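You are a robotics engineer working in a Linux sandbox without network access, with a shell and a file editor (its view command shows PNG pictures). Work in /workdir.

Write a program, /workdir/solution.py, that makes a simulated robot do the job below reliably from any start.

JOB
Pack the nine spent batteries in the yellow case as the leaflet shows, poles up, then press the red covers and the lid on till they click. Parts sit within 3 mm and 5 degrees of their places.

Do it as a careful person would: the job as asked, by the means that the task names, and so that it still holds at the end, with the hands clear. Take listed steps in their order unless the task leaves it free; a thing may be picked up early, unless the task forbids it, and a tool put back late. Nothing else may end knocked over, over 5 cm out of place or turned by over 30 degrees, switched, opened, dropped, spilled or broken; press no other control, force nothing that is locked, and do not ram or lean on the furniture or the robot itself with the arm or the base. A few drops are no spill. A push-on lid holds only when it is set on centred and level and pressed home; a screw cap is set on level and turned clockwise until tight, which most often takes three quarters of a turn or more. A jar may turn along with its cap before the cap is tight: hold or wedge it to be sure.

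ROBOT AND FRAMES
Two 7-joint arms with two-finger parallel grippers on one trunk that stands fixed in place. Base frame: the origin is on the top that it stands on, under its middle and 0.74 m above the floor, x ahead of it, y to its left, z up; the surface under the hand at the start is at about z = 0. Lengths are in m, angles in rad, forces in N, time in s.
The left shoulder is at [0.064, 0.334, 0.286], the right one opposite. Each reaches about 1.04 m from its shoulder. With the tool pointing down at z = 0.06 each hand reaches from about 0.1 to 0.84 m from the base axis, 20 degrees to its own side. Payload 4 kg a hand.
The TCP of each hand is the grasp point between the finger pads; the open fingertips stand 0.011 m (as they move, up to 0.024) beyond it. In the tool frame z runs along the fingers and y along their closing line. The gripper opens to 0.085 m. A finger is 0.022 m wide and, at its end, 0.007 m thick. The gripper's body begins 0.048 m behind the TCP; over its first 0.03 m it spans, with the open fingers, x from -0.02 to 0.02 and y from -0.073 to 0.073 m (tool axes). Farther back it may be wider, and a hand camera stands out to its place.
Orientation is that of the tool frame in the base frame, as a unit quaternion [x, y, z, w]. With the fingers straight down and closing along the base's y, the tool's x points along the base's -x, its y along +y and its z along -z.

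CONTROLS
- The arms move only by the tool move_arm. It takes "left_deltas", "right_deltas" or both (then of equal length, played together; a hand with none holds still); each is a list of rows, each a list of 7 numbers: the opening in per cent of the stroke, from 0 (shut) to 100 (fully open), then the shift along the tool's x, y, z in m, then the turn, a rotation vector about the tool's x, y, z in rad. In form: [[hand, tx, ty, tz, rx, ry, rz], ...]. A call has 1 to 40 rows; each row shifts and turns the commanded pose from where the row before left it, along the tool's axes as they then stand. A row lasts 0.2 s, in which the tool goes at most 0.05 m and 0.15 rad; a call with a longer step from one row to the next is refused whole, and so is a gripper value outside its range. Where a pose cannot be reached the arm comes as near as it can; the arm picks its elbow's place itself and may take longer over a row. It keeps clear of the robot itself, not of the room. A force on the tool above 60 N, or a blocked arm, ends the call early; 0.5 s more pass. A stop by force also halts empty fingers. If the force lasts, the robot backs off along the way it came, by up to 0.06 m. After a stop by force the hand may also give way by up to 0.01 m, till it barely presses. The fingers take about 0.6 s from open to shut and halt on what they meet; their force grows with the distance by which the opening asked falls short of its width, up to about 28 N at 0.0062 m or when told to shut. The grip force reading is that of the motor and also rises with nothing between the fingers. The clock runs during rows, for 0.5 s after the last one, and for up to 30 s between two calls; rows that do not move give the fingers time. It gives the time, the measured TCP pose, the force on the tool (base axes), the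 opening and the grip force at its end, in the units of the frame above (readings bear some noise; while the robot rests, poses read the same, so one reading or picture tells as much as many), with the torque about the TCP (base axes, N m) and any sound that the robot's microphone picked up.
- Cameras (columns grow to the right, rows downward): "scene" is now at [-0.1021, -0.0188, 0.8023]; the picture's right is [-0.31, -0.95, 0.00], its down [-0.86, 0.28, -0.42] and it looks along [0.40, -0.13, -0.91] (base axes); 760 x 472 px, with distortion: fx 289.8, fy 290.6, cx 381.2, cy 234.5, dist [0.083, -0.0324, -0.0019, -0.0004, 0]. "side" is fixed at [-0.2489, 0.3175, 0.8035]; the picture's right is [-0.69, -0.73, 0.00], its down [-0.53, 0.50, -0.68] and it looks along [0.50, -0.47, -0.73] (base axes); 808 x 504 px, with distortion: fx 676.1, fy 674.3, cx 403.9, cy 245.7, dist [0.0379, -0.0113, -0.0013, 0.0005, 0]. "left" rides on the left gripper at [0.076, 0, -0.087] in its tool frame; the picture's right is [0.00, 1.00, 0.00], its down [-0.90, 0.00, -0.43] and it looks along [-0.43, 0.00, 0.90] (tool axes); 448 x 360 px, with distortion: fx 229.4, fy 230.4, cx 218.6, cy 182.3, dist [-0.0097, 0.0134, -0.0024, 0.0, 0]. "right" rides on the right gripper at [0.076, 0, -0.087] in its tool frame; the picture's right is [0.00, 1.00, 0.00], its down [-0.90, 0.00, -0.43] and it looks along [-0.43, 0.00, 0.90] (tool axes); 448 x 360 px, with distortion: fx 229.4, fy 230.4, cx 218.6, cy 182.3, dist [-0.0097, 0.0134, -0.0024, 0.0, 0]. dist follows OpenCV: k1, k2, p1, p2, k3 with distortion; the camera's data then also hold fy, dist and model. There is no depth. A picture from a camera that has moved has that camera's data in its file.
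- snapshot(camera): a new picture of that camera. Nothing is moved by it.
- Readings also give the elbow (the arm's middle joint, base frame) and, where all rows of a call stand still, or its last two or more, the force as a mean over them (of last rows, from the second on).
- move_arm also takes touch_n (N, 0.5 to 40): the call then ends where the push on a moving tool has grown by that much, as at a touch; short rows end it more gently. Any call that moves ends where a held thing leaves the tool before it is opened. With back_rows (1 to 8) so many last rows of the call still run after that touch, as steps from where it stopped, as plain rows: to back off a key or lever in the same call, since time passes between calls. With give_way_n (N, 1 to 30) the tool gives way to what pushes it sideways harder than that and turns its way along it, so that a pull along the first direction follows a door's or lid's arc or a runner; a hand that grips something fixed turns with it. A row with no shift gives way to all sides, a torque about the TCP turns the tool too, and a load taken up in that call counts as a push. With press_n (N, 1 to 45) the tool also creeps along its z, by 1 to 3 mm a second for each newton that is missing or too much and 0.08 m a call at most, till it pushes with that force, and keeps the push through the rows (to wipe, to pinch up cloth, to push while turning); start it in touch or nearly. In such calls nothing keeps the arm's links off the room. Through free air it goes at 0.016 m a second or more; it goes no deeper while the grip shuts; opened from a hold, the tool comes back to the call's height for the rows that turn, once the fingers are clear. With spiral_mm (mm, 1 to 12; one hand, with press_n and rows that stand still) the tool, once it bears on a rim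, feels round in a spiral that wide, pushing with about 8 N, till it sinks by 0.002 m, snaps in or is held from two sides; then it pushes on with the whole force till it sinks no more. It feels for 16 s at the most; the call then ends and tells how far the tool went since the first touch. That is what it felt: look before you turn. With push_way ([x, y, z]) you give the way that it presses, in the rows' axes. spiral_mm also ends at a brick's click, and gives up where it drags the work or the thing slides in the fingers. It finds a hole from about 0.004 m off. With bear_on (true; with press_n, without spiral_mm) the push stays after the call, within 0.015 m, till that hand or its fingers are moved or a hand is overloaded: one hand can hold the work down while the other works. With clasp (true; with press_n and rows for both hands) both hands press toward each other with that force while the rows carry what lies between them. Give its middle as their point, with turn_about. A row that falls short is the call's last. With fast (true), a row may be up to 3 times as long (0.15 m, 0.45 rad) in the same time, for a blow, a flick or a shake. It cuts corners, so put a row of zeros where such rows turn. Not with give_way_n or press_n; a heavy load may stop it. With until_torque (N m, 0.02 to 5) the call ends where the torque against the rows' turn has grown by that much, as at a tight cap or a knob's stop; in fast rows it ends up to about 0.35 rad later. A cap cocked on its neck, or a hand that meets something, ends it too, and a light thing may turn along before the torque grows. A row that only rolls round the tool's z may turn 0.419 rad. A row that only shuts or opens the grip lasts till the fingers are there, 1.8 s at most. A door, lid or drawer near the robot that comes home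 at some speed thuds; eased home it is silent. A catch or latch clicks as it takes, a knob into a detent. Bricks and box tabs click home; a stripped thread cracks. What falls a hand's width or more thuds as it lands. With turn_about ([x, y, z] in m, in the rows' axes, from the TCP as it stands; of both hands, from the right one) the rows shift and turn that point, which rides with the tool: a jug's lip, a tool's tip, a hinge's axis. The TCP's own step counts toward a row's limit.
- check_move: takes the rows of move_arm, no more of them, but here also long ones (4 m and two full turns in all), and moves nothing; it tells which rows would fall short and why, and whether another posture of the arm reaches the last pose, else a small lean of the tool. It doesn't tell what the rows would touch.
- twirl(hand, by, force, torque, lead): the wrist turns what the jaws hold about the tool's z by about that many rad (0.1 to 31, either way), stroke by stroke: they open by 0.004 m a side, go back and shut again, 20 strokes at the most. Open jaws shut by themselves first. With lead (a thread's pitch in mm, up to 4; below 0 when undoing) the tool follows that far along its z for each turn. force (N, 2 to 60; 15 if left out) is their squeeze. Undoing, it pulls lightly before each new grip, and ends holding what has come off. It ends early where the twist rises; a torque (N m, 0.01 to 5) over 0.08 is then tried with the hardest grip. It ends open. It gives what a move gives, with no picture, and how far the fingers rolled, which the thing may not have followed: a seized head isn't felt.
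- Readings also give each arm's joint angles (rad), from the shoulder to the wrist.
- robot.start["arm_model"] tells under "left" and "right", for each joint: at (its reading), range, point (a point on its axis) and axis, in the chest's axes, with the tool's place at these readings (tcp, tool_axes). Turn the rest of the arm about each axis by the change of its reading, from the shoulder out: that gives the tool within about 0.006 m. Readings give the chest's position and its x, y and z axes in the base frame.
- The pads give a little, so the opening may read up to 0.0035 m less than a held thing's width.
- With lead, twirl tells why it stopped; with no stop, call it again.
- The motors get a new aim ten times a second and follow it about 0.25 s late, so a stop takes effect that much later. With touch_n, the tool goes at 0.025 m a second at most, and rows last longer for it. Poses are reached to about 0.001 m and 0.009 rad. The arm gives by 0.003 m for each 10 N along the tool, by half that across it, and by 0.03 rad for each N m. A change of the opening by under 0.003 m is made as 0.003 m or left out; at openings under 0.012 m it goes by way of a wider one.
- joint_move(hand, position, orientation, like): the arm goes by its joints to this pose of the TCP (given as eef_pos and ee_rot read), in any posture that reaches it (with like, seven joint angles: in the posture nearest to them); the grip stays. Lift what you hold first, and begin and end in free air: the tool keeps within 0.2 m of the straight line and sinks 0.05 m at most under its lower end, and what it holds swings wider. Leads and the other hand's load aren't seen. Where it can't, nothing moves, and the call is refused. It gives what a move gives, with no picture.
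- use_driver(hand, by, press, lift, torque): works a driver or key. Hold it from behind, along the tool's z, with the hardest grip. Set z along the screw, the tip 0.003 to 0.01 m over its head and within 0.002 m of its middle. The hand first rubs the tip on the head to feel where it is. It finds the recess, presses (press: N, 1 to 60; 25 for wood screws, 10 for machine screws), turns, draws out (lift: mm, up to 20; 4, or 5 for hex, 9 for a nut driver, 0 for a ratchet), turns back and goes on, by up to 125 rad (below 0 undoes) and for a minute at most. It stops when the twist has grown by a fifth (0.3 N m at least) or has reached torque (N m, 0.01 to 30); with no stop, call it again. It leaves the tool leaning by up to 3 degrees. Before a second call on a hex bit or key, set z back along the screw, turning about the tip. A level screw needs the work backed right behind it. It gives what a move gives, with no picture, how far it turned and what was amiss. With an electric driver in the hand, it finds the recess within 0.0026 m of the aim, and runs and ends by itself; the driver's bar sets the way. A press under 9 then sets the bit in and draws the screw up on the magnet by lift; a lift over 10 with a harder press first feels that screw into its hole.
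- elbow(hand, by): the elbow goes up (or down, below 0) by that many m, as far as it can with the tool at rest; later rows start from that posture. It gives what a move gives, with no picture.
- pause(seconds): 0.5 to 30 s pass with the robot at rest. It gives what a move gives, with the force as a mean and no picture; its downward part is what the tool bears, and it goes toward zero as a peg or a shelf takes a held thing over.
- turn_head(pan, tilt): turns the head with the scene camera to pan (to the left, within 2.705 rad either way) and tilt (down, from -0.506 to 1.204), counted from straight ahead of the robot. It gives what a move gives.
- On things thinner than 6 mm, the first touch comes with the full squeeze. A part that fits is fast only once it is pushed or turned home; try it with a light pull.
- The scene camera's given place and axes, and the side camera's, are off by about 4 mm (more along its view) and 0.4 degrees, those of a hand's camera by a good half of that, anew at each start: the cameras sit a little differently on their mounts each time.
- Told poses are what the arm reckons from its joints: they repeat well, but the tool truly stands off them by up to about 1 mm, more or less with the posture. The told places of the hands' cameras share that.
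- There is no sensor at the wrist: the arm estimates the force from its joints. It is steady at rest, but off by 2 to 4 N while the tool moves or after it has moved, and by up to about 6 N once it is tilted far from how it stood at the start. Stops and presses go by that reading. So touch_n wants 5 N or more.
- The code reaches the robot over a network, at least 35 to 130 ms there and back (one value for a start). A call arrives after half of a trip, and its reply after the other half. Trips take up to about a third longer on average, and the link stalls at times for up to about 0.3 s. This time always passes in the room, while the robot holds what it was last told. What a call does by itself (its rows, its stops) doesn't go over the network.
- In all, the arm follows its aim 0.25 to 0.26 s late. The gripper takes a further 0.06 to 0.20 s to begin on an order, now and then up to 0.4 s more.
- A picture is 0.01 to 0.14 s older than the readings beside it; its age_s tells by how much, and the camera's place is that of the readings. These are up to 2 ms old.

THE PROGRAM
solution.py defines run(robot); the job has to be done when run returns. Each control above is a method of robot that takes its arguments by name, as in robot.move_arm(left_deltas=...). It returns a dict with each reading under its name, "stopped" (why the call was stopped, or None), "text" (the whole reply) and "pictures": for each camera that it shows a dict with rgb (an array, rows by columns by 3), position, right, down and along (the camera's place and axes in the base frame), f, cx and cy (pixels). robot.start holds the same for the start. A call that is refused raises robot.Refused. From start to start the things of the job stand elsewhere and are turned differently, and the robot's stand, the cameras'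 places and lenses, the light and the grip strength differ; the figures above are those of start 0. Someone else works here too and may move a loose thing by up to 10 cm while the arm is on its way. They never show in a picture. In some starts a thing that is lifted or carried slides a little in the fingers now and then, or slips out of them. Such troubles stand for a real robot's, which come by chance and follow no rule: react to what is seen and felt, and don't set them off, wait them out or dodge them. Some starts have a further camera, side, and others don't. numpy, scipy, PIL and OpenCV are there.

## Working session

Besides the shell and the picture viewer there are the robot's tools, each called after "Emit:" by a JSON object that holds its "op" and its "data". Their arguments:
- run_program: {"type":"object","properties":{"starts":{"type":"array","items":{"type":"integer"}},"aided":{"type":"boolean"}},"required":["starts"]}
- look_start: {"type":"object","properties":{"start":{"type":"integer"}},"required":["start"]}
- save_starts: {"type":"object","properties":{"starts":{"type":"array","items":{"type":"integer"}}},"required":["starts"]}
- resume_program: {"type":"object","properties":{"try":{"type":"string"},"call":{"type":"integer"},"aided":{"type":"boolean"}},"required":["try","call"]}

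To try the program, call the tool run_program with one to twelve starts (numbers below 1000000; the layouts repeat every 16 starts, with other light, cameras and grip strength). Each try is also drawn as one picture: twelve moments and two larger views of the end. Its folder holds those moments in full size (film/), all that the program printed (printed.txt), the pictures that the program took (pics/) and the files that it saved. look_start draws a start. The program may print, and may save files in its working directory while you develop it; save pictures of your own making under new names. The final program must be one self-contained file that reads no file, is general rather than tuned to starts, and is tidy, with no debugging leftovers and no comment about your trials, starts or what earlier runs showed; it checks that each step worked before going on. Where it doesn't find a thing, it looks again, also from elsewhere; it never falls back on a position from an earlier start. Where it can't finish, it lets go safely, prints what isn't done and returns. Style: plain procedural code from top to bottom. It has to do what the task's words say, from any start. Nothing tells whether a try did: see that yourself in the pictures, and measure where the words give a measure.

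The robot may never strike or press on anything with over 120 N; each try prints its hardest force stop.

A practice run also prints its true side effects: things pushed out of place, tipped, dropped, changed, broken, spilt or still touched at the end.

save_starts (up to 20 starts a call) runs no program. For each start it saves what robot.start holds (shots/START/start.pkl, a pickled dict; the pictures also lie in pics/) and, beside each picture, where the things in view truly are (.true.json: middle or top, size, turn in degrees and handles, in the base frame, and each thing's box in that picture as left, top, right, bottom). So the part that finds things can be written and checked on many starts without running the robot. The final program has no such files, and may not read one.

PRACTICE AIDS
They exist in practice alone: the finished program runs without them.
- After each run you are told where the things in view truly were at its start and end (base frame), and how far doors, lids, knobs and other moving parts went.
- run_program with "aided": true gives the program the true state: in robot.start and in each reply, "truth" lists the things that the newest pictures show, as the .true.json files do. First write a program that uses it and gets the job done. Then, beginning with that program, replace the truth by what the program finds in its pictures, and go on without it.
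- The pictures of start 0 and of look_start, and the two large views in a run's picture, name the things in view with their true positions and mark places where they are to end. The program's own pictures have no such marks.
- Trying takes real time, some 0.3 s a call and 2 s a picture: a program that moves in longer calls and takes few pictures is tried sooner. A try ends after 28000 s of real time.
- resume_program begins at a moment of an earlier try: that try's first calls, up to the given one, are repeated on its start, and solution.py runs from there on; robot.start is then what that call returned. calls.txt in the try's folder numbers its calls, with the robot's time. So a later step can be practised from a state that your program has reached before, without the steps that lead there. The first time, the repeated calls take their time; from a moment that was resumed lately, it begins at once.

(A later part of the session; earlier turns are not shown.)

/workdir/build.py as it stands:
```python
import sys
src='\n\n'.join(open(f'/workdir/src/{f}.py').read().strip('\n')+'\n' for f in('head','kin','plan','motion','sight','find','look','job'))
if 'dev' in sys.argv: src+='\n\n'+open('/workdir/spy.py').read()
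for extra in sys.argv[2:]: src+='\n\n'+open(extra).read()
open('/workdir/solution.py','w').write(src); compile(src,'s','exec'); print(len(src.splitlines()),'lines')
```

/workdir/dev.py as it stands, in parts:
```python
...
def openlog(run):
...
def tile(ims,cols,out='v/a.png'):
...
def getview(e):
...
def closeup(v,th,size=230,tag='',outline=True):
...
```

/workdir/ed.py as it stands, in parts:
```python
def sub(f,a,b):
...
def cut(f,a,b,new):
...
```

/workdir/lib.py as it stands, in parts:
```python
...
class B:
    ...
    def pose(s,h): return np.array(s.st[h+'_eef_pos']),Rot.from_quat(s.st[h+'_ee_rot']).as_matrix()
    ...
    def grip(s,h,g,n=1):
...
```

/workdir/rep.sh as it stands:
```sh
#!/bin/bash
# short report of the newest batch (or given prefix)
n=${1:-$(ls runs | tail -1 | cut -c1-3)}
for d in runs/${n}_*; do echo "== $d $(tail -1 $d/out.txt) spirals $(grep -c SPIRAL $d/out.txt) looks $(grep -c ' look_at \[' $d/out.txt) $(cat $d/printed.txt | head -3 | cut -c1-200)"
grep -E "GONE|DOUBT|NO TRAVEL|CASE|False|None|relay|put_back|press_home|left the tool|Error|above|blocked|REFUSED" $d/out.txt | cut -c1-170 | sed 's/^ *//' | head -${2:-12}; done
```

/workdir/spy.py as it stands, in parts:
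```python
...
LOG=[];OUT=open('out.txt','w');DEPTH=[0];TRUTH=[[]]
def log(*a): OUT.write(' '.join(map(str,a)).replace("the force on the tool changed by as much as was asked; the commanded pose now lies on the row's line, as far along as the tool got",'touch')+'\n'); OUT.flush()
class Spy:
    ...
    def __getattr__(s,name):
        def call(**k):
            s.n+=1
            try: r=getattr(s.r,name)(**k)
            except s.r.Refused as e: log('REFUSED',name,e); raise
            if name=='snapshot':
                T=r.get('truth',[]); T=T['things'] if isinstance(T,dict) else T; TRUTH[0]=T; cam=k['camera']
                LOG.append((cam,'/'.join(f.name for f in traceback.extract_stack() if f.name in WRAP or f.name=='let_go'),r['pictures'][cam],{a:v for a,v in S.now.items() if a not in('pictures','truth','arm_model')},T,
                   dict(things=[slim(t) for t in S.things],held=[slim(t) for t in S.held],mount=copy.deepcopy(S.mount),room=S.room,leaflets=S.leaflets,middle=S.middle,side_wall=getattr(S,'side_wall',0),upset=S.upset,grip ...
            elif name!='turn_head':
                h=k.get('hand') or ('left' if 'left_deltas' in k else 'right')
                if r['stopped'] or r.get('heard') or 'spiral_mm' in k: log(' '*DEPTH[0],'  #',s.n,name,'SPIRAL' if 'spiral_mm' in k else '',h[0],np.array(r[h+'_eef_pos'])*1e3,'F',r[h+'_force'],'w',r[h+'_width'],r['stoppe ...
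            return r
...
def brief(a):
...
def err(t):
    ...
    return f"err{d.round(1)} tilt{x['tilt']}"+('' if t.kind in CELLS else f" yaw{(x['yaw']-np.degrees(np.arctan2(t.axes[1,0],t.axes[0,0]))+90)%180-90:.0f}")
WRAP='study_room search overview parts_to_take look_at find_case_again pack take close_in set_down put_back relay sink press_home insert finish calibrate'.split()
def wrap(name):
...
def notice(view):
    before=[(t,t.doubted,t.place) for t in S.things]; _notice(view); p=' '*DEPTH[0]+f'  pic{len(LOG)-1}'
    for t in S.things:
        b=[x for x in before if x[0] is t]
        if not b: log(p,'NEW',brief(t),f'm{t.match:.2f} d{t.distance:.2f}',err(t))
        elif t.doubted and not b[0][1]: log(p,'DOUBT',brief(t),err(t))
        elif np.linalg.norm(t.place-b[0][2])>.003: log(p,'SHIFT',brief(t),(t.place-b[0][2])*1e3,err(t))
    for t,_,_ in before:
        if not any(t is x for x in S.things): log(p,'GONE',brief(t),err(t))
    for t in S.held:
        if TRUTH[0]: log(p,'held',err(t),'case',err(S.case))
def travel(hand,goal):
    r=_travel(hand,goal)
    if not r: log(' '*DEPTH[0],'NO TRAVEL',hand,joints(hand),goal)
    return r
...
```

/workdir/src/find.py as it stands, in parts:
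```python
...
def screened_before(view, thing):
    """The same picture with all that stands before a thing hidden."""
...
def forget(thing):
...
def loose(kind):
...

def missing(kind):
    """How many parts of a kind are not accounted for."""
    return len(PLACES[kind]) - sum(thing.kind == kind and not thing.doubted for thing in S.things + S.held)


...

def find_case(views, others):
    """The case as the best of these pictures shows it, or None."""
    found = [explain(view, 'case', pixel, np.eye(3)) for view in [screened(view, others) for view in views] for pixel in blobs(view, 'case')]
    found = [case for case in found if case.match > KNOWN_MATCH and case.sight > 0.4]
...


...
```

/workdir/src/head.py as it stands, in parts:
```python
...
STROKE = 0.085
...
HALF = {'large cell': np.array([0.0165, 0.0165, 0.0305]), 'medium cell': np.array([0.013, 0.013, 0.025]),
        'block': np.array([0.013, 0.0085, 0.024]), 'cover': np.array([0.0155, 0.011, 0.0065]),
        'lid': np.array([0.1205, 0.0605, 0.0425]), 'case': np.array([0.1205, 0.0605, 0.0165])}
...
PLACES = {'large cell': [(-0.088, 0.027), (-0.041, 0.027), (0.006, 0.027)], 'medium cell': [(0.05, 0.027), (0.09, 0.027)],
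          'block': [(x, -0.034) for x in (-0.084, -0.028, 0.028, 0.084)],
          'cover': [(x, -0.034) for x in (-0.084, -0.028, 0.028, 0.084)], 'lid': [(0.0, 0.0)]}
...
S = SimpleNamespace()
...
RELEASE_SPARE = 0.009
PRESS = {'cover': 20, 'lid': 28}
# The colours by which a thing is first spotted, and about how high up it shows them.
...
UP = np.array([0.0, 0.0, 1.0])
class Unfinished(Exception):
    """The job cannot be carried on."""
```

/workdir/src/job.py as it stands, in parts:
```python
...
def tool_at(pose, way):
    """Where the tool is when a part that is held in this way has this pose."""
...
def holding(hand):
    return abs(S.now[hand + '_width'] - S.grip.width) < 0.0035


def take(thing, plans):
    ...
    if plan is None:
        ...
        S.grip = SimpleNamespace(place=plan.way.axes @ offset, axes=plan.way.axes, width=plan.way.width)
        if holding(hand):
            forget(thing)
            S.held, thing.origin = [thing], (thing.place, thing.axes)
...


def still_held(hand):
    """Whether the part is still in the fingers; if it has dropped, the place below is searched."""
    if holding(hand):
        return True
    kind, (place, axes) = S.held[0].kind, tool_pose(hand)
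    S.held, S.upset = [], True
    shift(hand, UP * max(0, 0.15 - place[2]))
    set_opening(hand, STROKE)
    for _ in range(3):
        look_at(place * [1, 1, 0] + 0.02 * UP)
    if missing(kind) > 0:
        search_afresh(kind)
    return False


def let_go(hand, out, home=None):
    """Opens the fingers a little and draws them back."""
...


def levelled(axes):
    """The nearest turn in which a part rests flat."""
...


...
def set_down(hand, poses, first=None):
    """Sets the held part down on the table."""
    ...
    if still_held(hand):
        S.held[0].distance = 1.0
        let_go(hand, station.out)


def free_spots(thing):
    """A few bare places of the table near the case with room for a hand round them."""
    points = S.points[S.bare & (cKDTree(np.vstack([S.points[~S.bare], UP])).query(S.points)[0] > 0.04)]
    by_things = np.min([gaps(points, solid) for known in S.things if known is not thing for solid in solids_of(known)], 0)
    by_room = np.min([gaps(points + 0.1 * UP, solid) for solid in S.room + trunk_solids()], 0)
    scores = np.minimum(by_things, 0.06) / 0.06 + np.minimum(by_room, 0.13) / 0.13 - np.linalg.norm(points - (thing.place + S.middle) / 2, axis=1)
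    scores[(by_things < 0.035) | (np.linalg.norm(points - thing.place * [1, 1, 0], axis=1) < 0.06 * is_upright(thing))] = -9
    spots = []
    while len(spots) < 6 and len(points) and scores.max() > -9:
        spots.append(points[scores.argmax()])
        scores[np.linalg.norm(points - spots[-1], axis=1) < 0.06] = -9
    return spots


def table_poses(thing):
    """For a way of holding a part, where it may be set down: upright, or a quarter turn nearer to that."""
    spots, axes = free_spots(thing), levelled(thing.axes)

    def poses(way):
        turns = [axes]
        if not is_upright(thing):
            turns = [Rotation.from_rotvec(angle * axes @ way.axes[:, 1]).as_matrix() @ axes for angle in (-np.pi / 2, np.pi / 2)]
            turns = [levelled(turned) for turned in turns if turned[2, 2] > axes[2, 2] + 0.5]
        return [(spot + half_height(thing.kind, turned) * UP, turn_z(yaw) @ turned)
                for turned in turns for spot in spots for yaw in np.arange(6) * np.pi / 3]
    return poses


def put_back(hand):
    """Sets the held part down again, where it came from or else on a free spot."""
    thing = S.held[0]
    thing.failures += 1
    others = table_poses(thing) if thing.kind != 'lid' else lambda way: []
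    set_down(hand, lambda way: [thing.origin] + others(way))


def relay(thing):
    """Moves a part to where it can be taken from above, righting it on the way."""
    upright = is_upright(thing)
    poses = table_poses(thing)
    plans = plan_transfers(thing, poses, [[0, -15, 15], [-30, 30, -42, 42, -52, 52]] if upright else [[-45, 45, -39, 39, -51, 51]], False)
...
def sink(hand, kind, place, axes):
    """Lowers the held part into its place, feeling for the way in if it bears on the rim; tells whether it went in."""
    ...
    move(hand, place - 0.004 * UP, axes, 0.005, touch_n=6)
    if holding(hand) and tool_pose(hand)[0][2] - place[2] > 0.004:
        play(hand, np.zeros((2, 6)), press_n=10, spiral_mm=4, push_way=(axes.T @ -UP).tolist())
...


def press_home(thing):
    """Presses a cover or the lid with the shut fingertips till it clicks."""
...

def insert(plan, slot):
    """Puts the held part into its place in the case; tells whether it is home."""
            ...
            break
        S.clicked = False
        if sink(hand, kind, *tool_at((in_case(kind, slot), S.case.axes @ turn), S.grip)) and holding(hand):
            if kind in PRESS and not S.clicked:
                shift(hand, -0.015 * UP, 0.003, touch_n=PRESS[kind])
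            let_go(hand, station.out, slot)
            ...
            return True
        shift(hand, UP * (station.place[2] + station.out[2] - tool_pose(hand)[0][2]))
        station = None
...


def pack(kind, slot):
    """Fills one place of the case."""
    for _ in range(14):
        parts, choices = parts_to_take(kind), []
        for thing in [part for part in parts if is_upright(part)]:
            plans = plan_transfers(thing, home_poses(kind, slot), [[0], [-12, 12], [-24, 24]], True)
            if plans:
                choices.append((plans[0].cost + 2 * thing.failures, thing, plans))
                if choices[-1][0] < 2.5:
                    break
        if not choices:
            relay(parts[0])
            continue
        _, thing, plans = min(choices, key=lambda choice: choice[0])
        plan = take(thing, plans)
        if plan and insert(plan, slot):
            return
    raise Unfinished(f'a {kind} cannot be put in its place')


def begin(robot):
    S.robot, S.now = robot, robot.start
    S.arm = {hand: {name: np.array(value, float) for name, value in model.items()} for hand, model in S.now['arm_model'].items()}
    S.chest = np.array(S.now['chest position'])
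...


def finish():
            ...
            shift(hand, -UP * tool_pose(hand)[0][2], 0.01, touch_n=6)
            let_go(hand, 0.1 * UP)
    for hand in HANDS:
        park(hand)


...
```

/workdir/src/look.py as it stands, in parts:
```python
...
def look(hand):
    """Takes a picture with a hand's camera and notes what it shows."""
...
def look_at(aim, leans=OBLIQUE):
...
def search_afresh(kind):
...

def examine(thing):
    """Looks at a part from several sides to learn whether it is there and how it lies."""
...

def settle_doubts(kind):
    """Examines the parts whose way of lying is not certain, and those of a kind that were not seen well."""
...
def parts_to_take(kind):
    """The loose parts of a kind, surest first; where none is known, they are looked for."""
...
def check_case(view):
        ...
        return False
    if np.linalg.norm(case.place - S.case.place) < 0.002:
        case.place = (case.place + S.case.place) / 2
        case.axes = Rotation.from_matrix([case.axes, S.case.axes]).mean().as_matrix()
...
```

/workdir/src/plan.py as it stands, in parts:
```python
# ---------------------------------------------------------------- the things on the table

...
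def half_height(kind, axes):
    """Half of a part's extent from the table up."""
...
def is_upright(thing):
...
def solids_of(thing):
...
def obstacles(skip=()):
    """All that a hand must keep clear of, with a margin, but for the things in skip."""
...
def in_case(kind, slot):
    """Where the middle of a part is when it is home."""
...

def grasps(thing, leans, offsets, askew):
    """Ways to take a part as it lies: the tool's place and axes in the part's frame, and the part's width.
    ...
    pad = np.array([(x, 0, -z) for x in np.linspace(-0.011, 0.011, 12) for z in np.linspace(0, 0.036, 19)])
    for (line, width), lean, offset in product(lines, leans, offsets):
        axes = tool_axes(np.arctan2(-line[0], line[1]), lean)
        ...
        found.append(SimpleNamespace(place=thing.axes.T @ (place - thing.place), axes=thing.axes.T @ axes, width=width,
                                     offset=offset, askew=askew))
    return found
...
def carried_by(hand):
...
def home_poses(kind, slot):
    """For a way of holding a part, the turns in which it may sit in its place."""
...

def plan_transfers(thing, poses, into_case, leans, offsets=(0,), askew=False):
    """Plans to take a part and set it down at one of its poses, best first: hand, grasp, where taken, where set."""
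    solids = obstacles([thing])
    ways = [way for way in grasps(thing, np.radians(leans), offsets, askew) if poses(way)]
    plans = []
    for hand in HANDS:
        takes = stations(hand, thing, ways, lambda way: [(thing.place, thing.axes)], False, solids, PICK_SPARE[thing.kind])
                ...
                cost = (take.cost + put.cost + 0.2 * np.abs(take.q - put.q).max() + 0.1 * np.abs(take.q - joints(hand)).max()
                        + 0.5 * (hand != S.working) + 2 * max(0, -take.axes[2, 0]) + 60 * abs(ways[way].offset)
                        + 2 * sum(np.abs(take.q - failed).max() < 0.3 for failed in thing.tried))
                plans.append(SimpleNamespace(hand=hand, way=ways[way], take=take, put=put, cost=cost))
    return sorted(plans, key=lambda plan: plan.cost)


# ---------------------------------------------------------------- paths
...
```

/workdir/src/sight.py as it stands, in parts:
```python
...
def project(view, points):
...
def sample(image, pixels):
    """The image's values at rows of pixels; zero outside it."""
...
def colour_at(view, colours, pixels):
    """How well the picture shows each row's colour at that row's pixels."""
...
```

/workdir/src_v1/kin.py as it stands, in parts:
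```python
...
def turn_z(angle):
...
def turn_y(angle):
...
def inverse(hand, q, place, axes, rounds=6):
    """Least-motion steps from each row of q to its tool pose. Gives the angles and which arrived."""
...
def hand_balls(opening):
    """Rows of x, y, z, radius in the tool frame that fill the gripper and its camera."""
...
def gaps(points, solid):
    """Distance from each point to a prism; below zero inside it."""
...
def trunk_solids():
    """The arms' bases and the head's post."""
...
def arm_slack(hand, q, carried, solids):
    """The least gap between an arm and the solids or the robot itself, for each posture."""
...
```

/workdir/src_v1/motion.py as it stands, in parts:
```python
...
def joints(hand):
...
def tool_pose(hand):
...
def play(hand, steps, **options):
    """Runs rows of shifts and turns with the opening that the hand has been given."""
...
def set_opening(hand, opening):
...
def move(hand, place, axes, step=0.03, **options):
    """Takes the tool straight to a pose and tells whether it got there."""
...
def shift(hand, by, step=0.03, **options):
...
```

```bash
cd /workdir && cat > e7.py <<'EOF'
from ed import *
sub('plan.py','''def plan_transfers(thing, poses, into_case, leans, offsets=(0,), askew=False):
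    """Plans to take a part and set it down at one of its poses, best first: hand, grasp, where taken, where set."""
    solids = obstacles([thing])
    ways = [way for way in grasps(thing, np.radians(leans), offsets, askew) if poses(way)]
    plans = []
''','''def plan_transfers(thing, ways, poses, into_case):
    """Plans to take a part in one of these ways and set it down at one of its poses: hand, grasp, where taken, where set."""
    solids, plans = obstacles([thing]), []
    ways = [way for way in ways if poses(way)]
''')
sub('plan.py',"+ 60 * abs(ways[way].offset)\n                        + 2 * sum","+ ways[way].cost\n                        + 2 * sum")
sub('plan.py',"""    return sorted(plans, key=lambda plan: plan.cost)

""",'''    return plans


def best_plans(thing, stages, poses, into_case):
    """Plans by ever more awkward grasps till one is good enough, best first."""
    plans = []
    for stage in stages:
        if not plans or plans[0].cost > (2.5 if into_case else 4):
            plans = sorted(plans + plan_transfers(thing, grasps(thing, *stage), poses, into_case), key=lambda plan: plan.cost)
    return plans

''')
sub('plan.py',"def grasps(thing, leans, offsets, askew):","def grasps(thing, leans, offsets=(0,), askew=False):")
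sub('plan.py',"product(lines, leans, offsets)","product(lines, np.radians(leans), offsets)")
sub('plan.py',"offset=offset, askew=askew))","least_width=0.012 if askew else width, cost=60 * abs(offset) + 1.5 * askew))")
sub('head.py',"PRESS = {","""# Grasps in the order in which they are tried: leans in degrees, offsets along the part, whether by the corners.
PACKING = [([0],), ([-12, 12],), ([-24, 24],)]
RIGHTING = [([-51, -45, -39, 39, 45, 51], [-0.008, -0.004, 0, 0.004, 0.008])]
SHIFTING = [([-26, -13, 0, 13, 26],), (np.linspace(-52, 52, 17), [-0.007, 0, 0.007]), (np.linspace(-52, 52, 9), [-0.006, 0, 0.006], True)]
PRESS = {""")
sub('job.py',"    return abs(S.now[hand + '_width'] - S.grip.width) < 0.0035","    return S.now[hand + '_width'] > 0.007")
sub('job.py',"""        if holding(hand):
            forget(thing)""","""        if plan.way.least_width - 0.0035 < S.now[hand + '_width'] < plan.way.width + 0.0035:
            forget(thing)""")
cut('job.py','def still_held','def let_go',
'''def still_held(hand):
    """Whether the part is still in the fingers; if it has dropped, it is looked for."""
    if holding(hand):
        return True
    kind, place = S.held.pop().kind, tool_pose(hand)[0]
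    shift(hand, UP * max(0, 0.15 - place[2]))
    set_opening(hand, STROKE)
    find_dropped(kind, place)
    return False


''')
sub('look.py','def examine(','''def find_dropped(kind, place):
    """Looks below where a part was lost, for it and for what it may have knocked, then farther off."""
    S.upset, S.dismissed = True, []
    for _ in range(3):
        look_at(place * [1, 1, 0] + 0.02 * UP)
    settle_doubts(kind)
    if missing(kind) > 0:
        search_afresh(kind)


def examine(''')
cut('job.py','def free_spots','# ------',
'''def free_spots(thing):
    """A few bare places of the table near the case with room for a part and a hand round them."""
    room = np.linalg.norm(HALF[thing.kind][:2]) + 0.02
    points = S.points[S.bare & (cKDTree(np.vstack([S.points[~S.bare], UP])).query(S.points)[0] > room)]
    by_things = np.min([gaps(points, solid) for known in S.things if known is not thing for solid in solids_of(known)], 0)
    by_room = np.min([gaps(points + 0.1 * UP, solid) for solid in S.room + trunk_solids()], 0)
    scores = np.minimum(by_things, 0.08) / 0.06 + np.minimum(by_room, 0.15) / 0.13 - np.linalg.norm(points - (thing.place + S.middle) / 2, axis=1)
    scores[np.minimum(by_things, by_room) < room] = -9
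    spots = []
    while len(spots) < 6 and len(points) and scores.max() > -9:
        spots.append(points[scores.argmax()])
        scores[np.linalg.norm(points - spots[-1], axis=1) < 0.06] = -9
    return spots


def table_poses(thing, righting):
    """For a way of holding a part, where it may be set down: as it lies or, for righting, a quarter turn nearer to upright."""
    kind, axes = thing.kind, thing.axes
    spots = [spot for spot in free_spots(thing) if righting or np.linalg.norm((spot - thing.place)[:2]) > 0.05]

    def suits(turned, way):
        place, tool = tool_at((half_height(kind, turned) * UP, turned), way)
        balls = hand_balls(way.width)
        return (tool[2, 2] < -0.6 and (place[2] + balls[:, :3] @ tool[2] - balls[:, 3]).min() > 0.001
                and (not righting or turned[2, 2] > min(axes[2, 2] + 0.5, 0.9)))

    def poses(way):
        turns = [levelled(Rotation.from_rotvec(angle * axes @ way.axes[:, 1]).as_matrix() @ axes)
                 for angle in ((0, -np.pi / 2, np.pi / 2) if righting else (0,))]
        return [(spot + half_height(kind, turned) * UP, turn_z(yaw) @ turned)
                for turned in turns if suits(turned, way) for spot in spots for yaw in np.arange(6) * np.pi / 3]
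    return poses


def put_back(hand):
    """Sets the held part down again, where it came from or else on a free spot."""
    thing = S.held[0]
    thing.failures += 1
    thing.place, thing.axes = thing.origin
    others = table_poses(thing, False)
    set_down(hand, lambda way: [thing.origin] + others(way))


def relay(thing):
    """Moves a part to where it is easier to take, righting it if that can be done; tells whether there was a way to try."""
    for righting in [True, False][is_upright(thing) or thing.failures % 3 == 2:]:
        poses = table_poses(thing, righting)
        plans = best_plans(thing, RIGHTING if righting else SHIFTING, poses, False)
        if plans:
            plan = take(thing, plans)
            if plan:
                set_down(plan.hand, poses, plan.put)
            return True
    return False


''')
sub('job.py',"""        S.held[0].distance = 1.0
""","""        S.held[0].distance, S.held[0].examined = 1.0, False
""")
sub('job.py',"tool_pose(hand)[0][2] - place[2] > 0.004:","tool_pose(hand)[0][2] - place[2] > 0.45 * depth:")
cut('job.py',"        S.clicked = False\n        if sink","        shift(hand, UP * (station",
'''        S.clicked = False
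        if sink(hand, kind, *tool_at((in_case(kind, slot), S.case.axes @ turn), S.grip)) or not holding(hand):
            return leave_packed(hand, station.out, slot, turn)
''')
sub('job.py','def insert(','''def leave_packed(hand, out, slot, turn):
    """Presses a part home if it needs that, lets go of it and tells whether it is seen in its place."""
    thing = S.held[0]
    if thing.kind in PRESS and holding(hand) and not S.clicked:
        shift(hand, -0.015 * UP, 0.003, touch_n=PRESS[thing.kind])
    let_go(hand, out, (in_case(thing.kind, slot), S.case.axes @ turn), slot)
    if not (shows_top(look(hand), thing) or any(shows_top(look_at(thing.place), thing) for _ in range(4))):
        forget(thing)
        find_dropped(thing.kind, thing.place)
        return False
    if thing.kind in PRESS and not S.clicked:
        press_home(thing)
        if not S.clicked:
            thing.home = None
            raise Unfinished(f'a {thing.kind} does not click')
    return True


def insert(''')
cut('job.py','def let_go','def levelled',
'''def let_go(hand, out, pose, home=None):
    """Opens the fingers a little and draws them back from a part that now has this pose."""
    thing = S.held.pop()
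    (thing.place, thing.axes), thing.home = pose, home
    S.things.append(thing)
    set_opening(hand, S.grip.width + RELEASE_SPARE)
    shift(hand, out * 0.4, 0.01)
    shift(hand, out * 0.6)


''')
sub('job.py',"        let_go(hand, station.out)\n","        let_go(hand, station.out, station.pose)\n")
sub('job.py',"            let_go(hand, 0.1 * UP)\n","            let_go(hand, 0.1 * UP, (tool_pose(hand)[0], np.eye(3)))\n")
sub('find.py','def find_case(','''def shows_top(view, thing):
    """Whether a picture shows the top of a packed part where it ought to be."""
    if view is None:
        return False
    points, normals, colours = S.models[thing.kind].patches
    top = (normals[:, 2] > 0.9) & (colours != 'slate')
    pixels = project(view, points[top] @ thing.axes.T + thing.place)[:, None]
    seen = sample(1 - screened_before(view, thing).hidden, pixels)
    return seen.mean() > 0.3 and (seen * colour_at(view, colours[top], pixels)).sum() > 0.3 * seen.sum()


def find_case(''')
cut('job.py','def pack(','def begin',
'''def pack(kind, slot):
    """Fills one place of the case."""
    for _ in range(24):
        parts, choices = parts_to_take(kind), []
        for thing in [part for part in parts if is_upright(part) and part.failures % 4 < 3]:
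            plans = best_plans(thing, PACKING, home_poses(kind, slot), True)
            if plans:
                choices.append((plans[0].cost + 2 * thing.failures, thing, plans))
                if choices[-1][0] < 2.5:
                    break
        if choices:
            _, thing, plans = min(choices, key=lambda choice: choice[0])
            plan = take(thing, plans)
            if plan and insert(plan, slot):
                return
        elif not any(relay(thing) for thing in parts + neighbours(parts[0])):
            parts[0].failures, parts[0].examined = parts[0].failures + 1, False
            if parts[0].failures > 8:
                break
    raise Unfinished(f'a {kind} cannot be taken or put in its place')


''')
sub('find.py','def missing(','''def neighbours(thing):
    """The small loose parts of other kinds that stand close to a thing, nearest first."""
    others = [part for kind in PLACES if kind not in (thing.kind, 'lid') for part in loose(kind) if not part.doubted]
    apart = np.array([gaps(part.place, solids_of(thing)[0]) for part in others])
    return [others[i] for i in np.argsort(apart) if apart[i] < 0.08]


def missing(''')
sub('look.py',"""    if np.linalg.norm(case.place - S.case.place) < 0.002:
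        case.place""","""    if case.sight < 0.12:
        return np.linalg.norm(case.place - S.case.place) < 0.004
    if np.linalg.norm(case.place - S.case.place) < 0.002:
        case.place""")
EOF
python3 e7.py
python3 - <<'EOF'
s=open('/workdir/spy.py').read()
s=s.replace("press_home insert finish calibrate'","press_home insert finish calibrate find_dropped search_afresh leave_packed'").replace("f.name=='let_go'","f.name=='examine'")
s=s.replace("def travel(hand,goal):","""_examine,_top=examine,shows_top
def examine(t):
    before=list(S.things); _examine(t); new=[x for x in S.things if not any(x is b for b in before)]
    log(' '*DEPTH[0],f'examine pic{len(LOG)-1}',brief(t),f'm{t.match:.2f}','->',*([f'{brief(x)} m{x.match:.2f} {err(x)}' for x in new] or ['REJECTED',err(t)]))
def shows_top(view,t):
    r=_top(view,t)
    if not r: log(' '*DEPTH[0],f'NOTOP pic{len(LOG)-1}',brief(t),err(t))
    return r
def travel(hand,goal):""")
s=s.replace("f'm{t.match:.2f} d{t.distance:.2f}',err(t))","f'm{t.match:.2f} d{t.distance:.2f}','?'*t.doubted,err(t))")
open('/workdir/spy.py','w').write(s)
EOF
sed -i 's/"GONE|DOUBT|NO TRAVEL/"NOTOP|examine|DROP|NO TRAVEL/' rep.sh
cat > slips.py <<'EOF'
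_take2,_still2=take,still_held
HOOK=SimpleNamespace(armed=False,count=0,rng=None,most=3)
def take(thing,plans):
    HOOK.rng=HOOK.rng or np.random.default_rng(int(S.robot.start['pictures']['scene']['f']*1000))
    HOOK.armed=HOOK.count<HOOK.most and HOOK.rng.random()<.22
    r=_take2(thing,plans); HOOK.armed=False
    return r
def still_held(h):
    if HOOK.armed and holding(h):
        HOOK.armed=False; HOOK.count+=1; p,a=tool_pose(h); big=.1 if S.held[0].kind=='lid' else .6
        tilts=[t for t in HOOK.rng.uniform(0.3,1.0,6)*big*np.array([-1,1,-1,1,-1,1]) if arm_slack(h,inverse(h,joints(h),p,a@turn_y(t),12)[0],carried_by(h),obstacles())[0]>.01]+[0]
        log('DROP',S.held[0].kind,round(tilts[0],2),p)
        move(h,p,a@turn_y(tilts[0])); set_opening(h,S.grip.width+.02); play(h,np.zeros((3,6))); move(h,p,a); set_opening(h,0.0)
    return _still2(h)
EOF
python3 build.py dev slips.py
```

```text
1767 lines
```

Emit:
{"op": "run_program", "data": {"starts": [0,4,12,13], "aided": true}}

```text
start 0: the program ran to its end; ended at 87 s after 47 calls; force stops 0; side effects: none; picture: runs/017_start0/film.png
truly, at the start (base frame, m): battery case middle [0.234, -0.097, 0.017], turned -86.0 degrees; large round battery middle [0.11, 0.103, 0.031], turned -165.0 degrees; large round battery middle [0.218, 0.164, 0.031], turned -66.0 degrees; large round battery middle [0.324, 0.18, 0.031], turned -179.0 degrees; medium round battery middle [0.395, 0.075, 0.025], turned -170.0 degrees; medium round battery middle [0.439, 0.169, 0.025], turned 140.0 degrees; block battery middle [0.119, -0.191, 0.024], turned -102.0 degrees; block battery middle [0.34, -0.417, 0.024], turned 126.0 degrees; block battery middle [0.214, -0.335, 0.024], turned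 -127.0 degrees; block battery middle [0.351, -0.35, 0.024], turned 132.0 degrees; pole cover middle [0.39, -0.257, 0.007], turned 70.0 degrees; pole cover middle [0.05, -0.241, 0.007], turned 112.0 degrees; pole cover middle [0.327, -0.258, 0.007], turned -14.0 degrees; pole cover middle [0.284, -0.311, 0.007], turned 80.0 degrees; battery case lid middle [0.389, -0.095, 0.043], turned -94.0 degrees; battery leaflet middle [0.577, -0.105, 0.133], turned -90.0 degrees
truly, at the end (base frame, m): battery case middle [0.234, -0.097, 0.017], turned -86.0 degrees; large round battery middle [0.11, 0.103, 0.031], turned -165.0 degrees; large round battery middle [0.218, 0.164, 0.031], turned -66.0 degrees; large round battery middle [0.324, 0.18, 0.031], turned -179.0 degrees; medium round battery middle [0.395, 0.075, 0.025], turned -170.0 degrees; medium round battery middle [0.439, 0.169, 0.025], turned 140.0 degrees; block battery middle [0.119, -0.191, 0.024], turned -102.0 degrees; block battery middle [0.34, -0.417, 0.024], turned 126.0 degrees; block battery middle [0.214, -0.335, 0.024], turned -127.0 degrees; block battery middle [0.351, -0.35, 0.024], turned 132.0 degrees; pole cover middle [0.39, -0.257, 0.007], turned 70.0 degrees; pole cover middle [0.05, -0.241, 0.007], turned 112.0 degrees; pole cover middle [0.327, -0.258, 0.007], turned -14.0 degrees; pole cover middle [0.284, -0.311, 0.007], turned 80.0 degrees; battery case lid middle [0.389, -0.095, 0.043], turned -94.0 degrees; battery leaflet middle [0.577, -0.105, 0.133], turned -90.0 degrees
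 File "solution.py", line 1747, in run
    try: _run(spy)
         ~~~~^^^^^
  File "solution.py", line 1660, in run
    study_room()
    ~~~~~~~~~~^^
  File "solution.py", line 1711, in g
    try: r=f(*a,**k)
           ~^^^^^^^^
  File "solution.py", line 1224, in study_room
    notice(view)
    ~~~~~~^^^^^^
  File "solution.py", line 1722, in notice
    if not b: log(p,'NEW',brief(t),f'm{t.match:.2f} d{t.distance:.2f}','?'*t.doubted,err(t))
                                                                       ~~~^~~~~~~~~~
TypeError: can't multiply sequence by non-int of type 'numpy.bool'

start 4: the program ran to its end; ended at 91 s after 49 calls; force stops 0; side effects: none; picture: runs/017_start4/film.png
truly, at the start (base frame, m): battery case middle [0.236, -0.08, 0.017], turned -91.0 degrees; large round battery middle [0.123, 0.209, 0.031], turned 18.0 degrees; large round battery middle [0.402, 0.144, 0.031], turned -51.0 degrees; large round battery middle [0.299, 0.111, 0.031], turned -79.0 degrees; medium round battery middle [0.106, 0.051, 0.025], turned 161.0 degrees; medium round battery middle [0.084, -0.021, 0.025], turned 27.0 degrees; block battery middle [0.282, -0.248, 0.024], turned -66.0 degrees; block battery middle [0.205, -0.312, 0.024], turned 13.0 degrees; block battery middle [0.276, -0.386, 0.024], turned 17.0 degrees; block battery middle [0.374, -0.257, 0.024], turned -62.0 degrees; pole cover middle [0.135, -0.196, 0.007], turned -153.0 degrees; pole cover middle [0.443, -0.345, 0.007], turned 123.0 degrees; pole cover middle [0.35, -0.314, 0.007], turned -105.0 degrees; pole cover middle [0.548, -0.369, 0.007], turned -3.0 degrees; battery case lid middle [0.4, -0.095, 0.043], turned -88.0 degrees; battery leaflet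 middle [0.577, -0.105, 0.133], turned -90.0 degrees
truly, at the end (base frame, m): battery case middle [0.236, -0.08, 0.017], turned -91.0 degrees; large round battery middle [0.123, 0.209, 0.031], turned 18.0 degrees; large round battery middle [0.402, 0.144, 0.031], turned -51.0 degrees; large round battery middle [0.299, 0.111, 0.031], turned -79.0 degrees; medium round battery middle [0.106, 0.051, 0.025], turned 161.0 degrees; medium round battery middle [0.084, -0.021, 0.025], turned 27.0 degrees; block battery middle [0.282, -0.248, 0.024], turned -66.0 degrees; block battery middle [0.205, -0.312, 0.024], turned 13.0 degrees; block battery middle [0.276, -0.386, 0.024], turned 17.0 degrees; block battery middle [0.374, -0.257, 0.024], turned -62.0 degrees; pole cover middle [0.135, -0.196, 0.007], turned -153.0 degrees; pole cover middle [0.443, -0.345, 0.007], turned 123.0 degrees; pole cover middle [0.35, -0.314, 0.007], turned -105.0 degrees; pole cover middle [0.548, -0.369, 0.007], turned -3.0 degrees; battery case lid middle [0.4, -0.095, 0.043], turned -88.0 degrees; spindle thumb nut middle [0.228, 0.24, 0.008], turned -90.0 degrees
 File "solution.py", line 1747, in run
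    try: _run(spy)
         ~~~~^^^^^
  File "solution.py", line 1660, in run
    study_room()
    ~~~~~~~~~~^^
  File "solution.py", line 1711, in g
    try: r=f(*a,**k)
           ~^^^^^^^^
  File "solution.py", line 1224, in study_room
    notice(view)
    ~~~~~~^^^^^^
  File "solution.py", line 1722, in notice
    if not b: log(p,'NEW',brief(t),f'm{t.match:.2f} d{t.distance:.2f}','?'*t.doubted,err(t))
                                                                       ~~~^~~~~~~~~~
TypeError: can't multiply sequence by non-int of type 'numpy.bool'

start 12: the program ran to its end; ended at 94 s after 47 calls; force stops 0; side effects: none; picture: runs/017_start12/film.png
truly, at the start (base frame, m): battery case middle [0.25, -0.283, 0.017], turned -91.0 degrees; large round battery middle [0.44, -0.023, 0.031], turned -95.0 degrees; large round battery middle [0.355, -0.064, 0.031], turned 59.0 degrees; large round battery middle [0.125, -0.178, 0.031], turned 137.0 degrees; medium round battery middle [0.264, -0.087, 0.025], turned -24.0 degrees; medium round battery middle [0.383, -0.123, 0.025], turned -126.0 degrees; block battery middle [0.23, -0.563, 0.024], turned -57.0 degrees; block battery middle [0.218, -0.516, 0.024], turned -88.0 degrees; block battery middle [0.444, -0.49, 0.024], turned 12.0 degrees; block battery middle [0.36, -0.611, 0.024], turned -120.0 degrees; pole cover middle [0.079, -0.505, 0.007], turned 128.0 degrees; pole cover middle [0.141, -0.28, 0.007], turned 169.0 degrees; pole cover middle [0.262, -0.468, 0.007], turned 164.0 degrees; pole cover middle [0.384, -0.538, 0.007], turned -42.0 degrees; battery case lid middle [0.392, -0.295, 0.043], turned -88.0 degrees; drag weight middle [0.368, 0.04, 0.006], turned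 -90.0 degrees
truly, at the end (base frame, m): battery case middle [0.25, -0.283, 0.017], turned -91.0 degrees; large round battery middle [0.44, -0.023, 0.031], turned -95.0 degrees; large round battery middle [0.355, -0.064, 0.031], turned 59.0 degrees; large round battery middle [0.125, -0.178, 0.031], turned 137.0 degrees; medium round battery middle [0.264, -0.087, 0.025], turned -24.0 degrees; medium round battery middle [0.383, -0.123, 0.025], turned -126.0 degrees; block battery middle [0.23, -0.563, 0.024], turned -57.0 degrees; block battery middle [0.218, -0.516, 0.024], turned -88.0 degrees; block battery middle [0.444, -0.49, 0.024], turned 12.0 degrees; block battery middle [0.36, -0.611, 0.024], turned -120.0 degrees; pole cover middle [0.079, -0.505, 0.007], turned 128.0 degrees; pole cover middle [0.141, -0.28, 0.007], turned 169.0 degrees; pole cover middle [0.262, -0.468, 0.007], turned 164.0 degrees; pole cover middle [0.384, -0.538, 0.007], turned -42.0 degrees; battery case lid middle [0.392, -0.295, 0.043], turned -88.0 degrees; battery leaflet middle [0.577, -0.305, 0.133], turned -90.0 degrees
 File "solution.py", line 1747, in run
    try: _run(spy)
         ~~~~^^^^^
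  File "solution.py", line 1660, in run
    study_room()
    ~~~~~~~~~~^^
  File "solution.py", line 1711, in g
    try: r=f(*a,**k)
           ~^^^^^^^^
  File "solution.py", line 1224, in study_room
    notice(view)
    ~~~~~~^^^^^^
  File "solution.py", line 1722, in notice
    if not b: log(p,'NEW',brief(t),f'm{t.match:.2f} d{t.distance:.2f}','?'*t.doubted,err(t))
                                                                       ~~~^~~~~~~~~~
TypeError: can't multiply sequence by non-int of type 'numpy.bool'

start 13: the program ran to its end; ended at 90 s after 47 calls; force stops 0; side effects: none; picture: runs/017_start13/film.png
truly, at the start (base frame, m): battery case middle [0.273, -0.149, 0.017], turned -89.0 degrees; large round battery middle [0.39, 0.076, 0.031], turned -165.0 degrees; large round battery middle [0.319, 0.069, 0.031], turned -116.0 degrees; large round battery middle [0.466, 0.072, 0.031], turned 126.0 degrees; medium round battery middle [0.173, -0.159, 0.025], turned -140.0 degrees; medium round battery middle [0.201, 0.076, 0.025], turned -128.0 degrees; block battery middle [0.459, -0.384, 0.024], turned 60.0 degrees; block battery middle [0.47, -0.338, 0.024], turned -11.0 degrees; block battery middle [0.344, -0.41, 0.024], turned 92.0 degrees; block battery middle [0.176, -0.26, 0.024], turned -61.0 degrees; pole cover middle [0.134, -0.096, 0.007], turned 143.0 degrees; pole cover middle [0.169, -0.452, 0.007], turned -83.0 degrees; pole cover middle [0.338, -0.361, 0.007], turned -118.0 degrees; pole cover middle [0.134, -0.368, 0.007], turned 123.0 degrees; battery case lid middle [0.433, -0.112, 0.043], turned -83.0 degrees; battery leaflet middle [0.622, -0.136, 0.133], turned -89.0 degrees
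truly, at the end (base frame, m): battery case middle [0.273, -0.149, 0.017], turned -89.0 degrees; large round battery middle [0.39, 0.076, 0.031], turned -165.0 degrees; large round battery middle [0.319, 0.069, 0.031], turned -116.0 degrees; large round battery middle [0.466, 0.072, 0.031], turned 126.0 degrees; medium round battery middle [0.173, -0.159, 0.025], turned -140.0 degrees; medium round battery middle [0.201, 0.076, 0.025], turned -128.0 degrees; block battery middle [0.459, -0.384, 0.024], turned 60.0 degrees; block battery middle [0.47, -0.338, 0.024], turned -11.0 degrees; block battery middle [0.344, -0.41, 0.024], turned 92.0 degrees; block battery middle [0.176, -0.26, 0.024], turned -61.0 degrees; pole cover middle [0.134, -0.096, 0.007], turned 143.0 degrees; pole cover middle [0.169, -0.452, 0.007], turned -83.0 degrees; pole cover middle [0.338, -0.361, 0.007], turned -118.0 degrees; pole cover middle [0.134, -0.368, 0.007], turned 123.0 degrees; battery case lid middle [0.433, -0.112, 0.043], turned -83.0 degrees; battery leaflet middle [0.622, -0.136, 0.133], turned -89.0 degrees
 File "solution.py", line 1747, in run
    try: _run(spy)
         ~~~~^^^^^
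  File "solution.py", line 1660, in run
    study_room()
    ~~~~~~~~~~^^
  File "solution.py", line 1711, in g
    try: r=f(*a,**k)
           ~^^^^^^^^
  File "solution.py", line 1224, in study_room
    notice(view)
    ~~~~~~^^^^^^
  File "solution.py", line 1722, in notice
    if not b: log(p,'NEW',brief(t),f'm{t.match:.2f} d{t.distance:.2f}','?'*t.doubted,err(t))
                                                                       ~~~^~~~~~~~~~
TypeError: can't multiply sequence by non-int of type 'numpy.bool'
```

```bash
cd /workdir && sed -i "s/'?'\*t.doubted/'?'*bool(t.doubted)/" spy.py && python3 build.py dev slips.py && python3 -m pyflakes solution.py 2>/dev/null | head
```

```text
1767 lines
```

Emit:
{"op": "run_program", "data": {"starts": [4], "aided": true}}

```text
start 4: the program ran to its end; ended at 1678 s after 912 calls; force stops 0; side effects: none; picture: runs/018_start4/film.png
truly, at the start (base frame, m): battery case middle [0.236, -0.08, 0.017], turned -91.0 degrees; large round battery middle [0.123, 0.209, 0.031], turned 18.0 degrees; large round battery middle [0.402, 0.144, 0.031], turned -51.0 degrees; large round battery middle [0.299, 0.111, 0.031], turned -79.0 degrees; medium round battery middle [0.106, 0.051, 0.025], turned 161.0 degrees; medium round battery middle [0.084, -0.021, 0.025], turned 27.0 degrees; block battery middle [0.282, -0.248, 0.024], turned -66.0 degrees; block battery middle [0.205, -0.312, 0.024], turned 13.0 degrees; block battery middle [0.276, -0.386, 0.024], turned 17.0 degrees; block battery middle [0.374, -0.257, 0.024], turned -62.0 degrees; pole cover middle [0.135, -0.196, 0.007], turned -153.0 degrees; pole cover middle [0.443, -0.345, 0.007], turned 123.0 degrees; pole cover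 middle [0.35, -0.314, 0.007], turned -105.0 degrees; pole cover middle [0.548, -0.369, 0.007], turned -3.0 degrees; battery case lid middle [0.4, -0.095, 0.043], turned -88.0 degrees; battery leaflet middle [0.577, -0.105, 0.133], turned -90.0 degrees
truly, at the end (base frame, m): battery case middle [0.235, -0.079, 0.017], turned -92.0 degrees; large round battery middle [0.266, 0.008, 0.039], turned 31.0 degrees; large round battery middle [0.263, -0.039, 0.039], turned -42.0 degrees; large round battery middle [0.262, -0.086, 0.039], turned -67.0 degrees; medium round battery middle [0.261, -0.13, 0.033], turned 175.0 degrees; medium round battery middle [0.259, -0.17, 0.033], turned 100.0 degrees; block battery middle [0.202, -0.05, 0.032], turned -92.0 degrees; block battery middle [0.201, -0.105, 0.032], turned 88.0 degrees; block battery middle [0.198, -0.162, 0.032], turned -92.0 degrees; block battery middle [0.204, 0.007, 0.032], turned -92.0 degrees; pole cover middle [0.338, -0.225, 0.007], turned 26.0 degrees; pole cover middle [0.401, -0.41, 0.007], turned 55.0 degrees; pole cover middle [0.204, 0.007, 0.053], turned -92.0 degrees; pole cover middle [0.548, -0.369, 0.007], turned -3.0 degrees; battery case lid middle [0.406, -0.034, 0.043], turned -89.0 degrees; battery leaflet middle [0.577, -0.105, 0.133], turned -90.0 degrees
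s(parts[0])):
             ~~~^^^^^^^^^^^^^^^^^^^^^^^^^^^^^^^^^^^^^^^^^^^^^^^^^^^^^^^^
  File "solution.py", line 1620, in <genexpr>
    elif not any(relay(thing) for thing in parts + neighbours(parts[0])):
                 ~~~~~^^^^^^^
  File "solution.py", line 1711, in g
    try: r=f(*a,**k)
           ~^^^^^^^^
  File "solution.py", line 1518, in relay
    for righting in [True, False][is_upright(thing) or thing.failures % 3 == 2:]:
                    ~~~~~~~~~~~~~^^^^^^^^^^^^^^^^^^^^^^^^^^^^^^^^^^^^^^^^^^^^^^^
TypeError: slice indices must be integers or None or have an __index__ method
```

```bash
cd /workdir && ./rep.sh "" 40
```

```text
== runs/018_start4 END calls 912 time 1677.6 cpu 51 spirals 19 looks 84 s(parts[0])):
             ~~~^^^^^^^^^^^^^^^^^^^^^^^^^^^^^^^^^^^^^^^^^^^^^^^^^^^^^^^^
  File "solution.py", line 1620, in <genexpr>
look_at -> None
look_at -> None
close_in -> False
take -> None
examine pic33 large cell[299. 110.  30.]up1 m0.52 -> large cell[299. 111.  30.]up1 m0.39 err[-0.9 -0.2  0.5] tilt0
DROP large cell -0.27 [0.404 0.142 0.149]
examine pic42 large cell[400. 124.  30.]up1 m0.49 -> large cell[400. 124.  30.]up1 m0.38 err[-0.3 -0.1  0.5] tilt0
take -> None
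examine pic50 large cell[298. 112.  30.]up1 m0.23 -> large cell[299. 111.  30.]up1 m0.47 err[-0.3 -0.5  0.5] tilt0
examine pic93 cover[ 547. -378.   11.]up0 m0.24 -> cover[ 548. -372.    6.]up1 m0.50 err[-0.7  2.5  0.5] tilt0 yaw1
CASE True [-1.004  2.218  0.   ]
NOTOP pic98 cover[205.   6.  53.]up1 err[-1.2 -0.8 -0.5] tilt0 yaw0
NOTOP pic99 cover[205.   6.  53.]up1 err[-1.2 -0.8 -0.5] tilt0 yaw0
NOTOP pic100 cover[205.   6.  53.]up1 err[-1.2 -0.8 -0.5] tilt0 yaw0
NOTOP pic101 cover[205.   6.  53.]up1 err[-1.2 -0.8 -0.5] tilt0 yaw0
NOTOP pic102 cover[205.   6.  53.]up1 err[-1.2 -0.8 -0.5] tilt0 yaw0
look_at -> None
leave_packed -> False
insert -> False
DROP cover -0.36 [ 0.444 -0.346  0.121]
examine pic132 cover[ 400. -412.    6.]up1 m0.43 -> cover[ 401. -411.    6.]up-1 m0.47 err[-0.3  0.4  0.5] tilt180 yaw2
look_at -> None
take -> None
put_back left # 584 cpu 37
insert -> False
examine pic161 cover[350. 179.   6.]up1 m0.30 -> cover[349. 179.   6.]up1 m0.42 err[0.2 0.7 0.5] tilt0 yaw2
put_back left # 645 cpu 38
insert -> False
examine pic172 cover[349. 178.   6.]up1 m0.57 -> cover[349. 178.   6.]up1 m0.51 err[0.8 1.1 0.5] tilt0 yaw-1
put_back left # 706 cpu 40
insert -> False
examine pic183 cover[349. 178.   6.]up1 m0.55 -> cover[349. 178.   6.]up1 m0.44 err[0.9 0.7 0.5] tilt0 yaw0
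put_back left # 767 cpu 41
insert -> False
examine pic194 cover[ 360. -231.    6.]up1 m0.45 -> cover[ 359. -231.    6.]up1 m0.49 err[0.2 0.3 0.5] tilt0 yaw1
DROP cover -0.59 [ 0.36  -0.23   0.121]
examine pic203 cover[ 339. -227.    6.]up-1 m0.35 -> cover[ 338. -226.    6.]up1 m0.38 err[-0.3  0.2  0.5] tilt180 yaw0
take -> None
close_in -> False
take -> None
```

```bash
cd /workdir && sed 's/  */ /g' runs/018_start4/out.txt | cut -c1-130 | awk 'NR>=16 && NR<=75'; grep -n "cover\[ 54[0-9]" runs/018_start4/out.txt | sed 's/  */ /g' | cut -c1-140 | head -8; python3 - <<'EOF'
exec(open('dev.py').read())
LOG,st=openlog('018_start4'); ims=[]
for i in (201,202,203):
    v=getview(LOG[i]); th=min(v.truth,key=lambda t:np.linalg.norm(t.place-[.338,-.226,0])); ims.append(closeup(v,th,200,str(i),False))
    v.rgb=np.dstack([v.colour['hollow'],v.colour['flat'],v.colour['red']*0])*255; ims.append(closeup(v,th,200,str(i),False))
tile(ims,6)
EOF
```

```text
 pic15 SHIFT block[ 275. -386. 24.]up1 [0.726 3.071 0. ] err[ 0.3 -0.3 0. ] tilt0 yaw-1
search # 49 cpu 5
 look_at [ 0.433 -0.096 0.02 ] # 49 cpu 5
 pic16 NEW lid[405. -34. 42.]up1 m0.55 d0.19 err[ 0.5 -0.2 0.5] tilt0 yaw-1
 look_at [ 0.392 -0.22 0.02 ] # 52 cpu 5
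 pic17 NEW cover[ 442. -345. 6.]up1 m0.49 d0.36 err[ 0.4 -0.2 0.5] tilt0 yaw5
 look_at [ 0.098 -0.238 0.02 ] # 55 cpu 6
 pic18 SHIFT block[ 204. -313. 24.]up1 [0.948 2.944 0. ] err[0.4 0.9 0. ] tilt0 yaw2
 look_at [ 0.415 -0.195 0.02 ] # 58 cpu 6
 look_at [ 0.012 -0.075 0.02 ] # 61 cpu 6
 look_at [0.219 0.16 0.02 ] # 64 cpu 6
 pic21 DOUBT large cell[299. 111. 30.]up1 err[-0.7 -0.3 0.5] tilt0
 pic21 NEW large cell[123. 211. 30.]up1 m0.42 d0.33 err[-0.8 -2.2 0.5] tilt0
 look_at [ 0.145 -0.315 0.02 ] # 67 cpu 7
 look_at [ 0.303 -0.373 0.02 ] # 70 cpu 7
 look_at [0.364 0.206 0.02 ] # 73 cpu 7
 look_at [-0.075 -0.135 0.02 ] # 77 cpu 8
 look_at [0.059 0.059 0.02 ] # 80 cpu 8
 look_at [-0.067 0.05 0.02 ] # 83 cpu 8
 look_at [-0.084 -0.056 0.02 ] # 86 cpu 8
 look_at -> None
 look_at [-0.09 0.042 0.02 ] # 86 cpu 8
 look_at -> None
 look_at [0.447 0.22 0.02 ] # 86 cpu 9
 pic28 DOUBT large cell[402. 143. 30.]up1 err[-0.8 0.9 0.5] tilt0
 look_at [0.528 0.162 0.02 ] # 89 cpu 9
pack large cell 0 # 92 cpu 9
 parts_to_take large cell # 92 cpu 9
 take large cell[299. 110. 30.]up1 [1056] # 92 cpu 10
 close_in large cell[299. 110. 30.]up1 plan(right lean 0 cost 1.3) # 94 cpu 10
 pic30 DOUBT large cell[299. 110. 30.]up1 err[-0.8 0.2 0.5] tilt0
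 close_in -> False
 take -> None
 parts_to_take large cell # 97 cpu 10
 examine pic33 large cell[299. 110. 30.]up1 m0.52 -> large cell[299. 111. 30.]up1 m0.39 err[-0.9 -0.2 0.5] tilt0
 take large cell[402. 143. 30.]up1 [1152] # 106 cpu 12
 close_in large cell[402. 143. 30.]up1 plan(right lean 0 cost 1.3) # 107 cpu 12
DROP large cell -0.27 [0.404 0.142 0.149]
 # 117 move_arm r [404. 142.4 148.7] F [0.2, -0.4, -2.0] w 0.0531 thud
 find_dropped large cell [0.403 0.142 0.149] # 122 cpu 13
 look_at [0.403 0.142 0.02 ] # 122 cpu 13
 look_at [0.403 0.142 0.02 ] # 125 cpu 13
 pic38 NEW large cell[400. 124. 30.]up1 m0.49 d0.23 err[-0. -0.8 0.5] tilt0
 look_at [0.403 0.142 0.02 ] # 128 cpu 13
 pic39 DOUBT large cell[400. 124. 30.]up1 err[-0. -0.8 0.5] tilt0
 examine pic42 large cell[400. 124. 30.]up1 m0.49 -> large cell[400. 124. 30.]up1 m0.38 err[-0.3 -0.1 0.5] tilt0
 take -> None
 parts_to_take large cell # 141 cpu 15
 take large cell[123. 209. 30.]up1 [1056] # 141 cpu 17
 close_in large cell[123. 209. 30.]up1 plan(right lean 12 cost 3.0) # 143 cpu 17
 insert plan(right lean 12 cost 3.0) 0 # 151 cpu 17
 pic46 DOUBT large cell[298. 112. 30.]up1 err[ 0.1 -1.1 0.5] tilt0
 pic46 held err[ 0.6 -0.9 0. ] tilt0 case err[0.1 0.3 0.5] tilt0 yaw0
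 sink right large cell [0.267 0.007 0.064] # 154 cpu 17
 # 156 move_arm r [267.6 7. 64.5] F [-0.1, -0.1, 0.1] w 0.0331 stopped in row 8 (right hand): touch 
 leave_packed right [0. 0. 0.087] 0 # 156 cpu 17
pack large cell 1 # 160 cpu 17
 parts_to_take large cell # 160 cpu 17
 examine pic50 large cell[298. 112. 30.]up1 m0.23 -> large cell[299. 111. 30.]up1 m0.47 err[-0.3 -0.5 0.5] tilt0
 take large cell[400. 124. 30.]up1 [480] # 169 cpu 19
124: pic76 NEW cover[ 547. -378. 11.]up0 m0.24 d0.41 ? err[ 0.4 8.4 -4. ] tilt0 yaw12
152: examine pic93 cover[ 547. -378. 11.]up0 m0.24 -> cover[ 548. -372. 6.]up1 m0.50 err[-0.7 2.5 0.5] tilt0 yaw1
206: pic127 DOUBT cover[ 548. -372. 6.]up1 err[-0.8 2.4 0.5] tilt0 yaw-0
```

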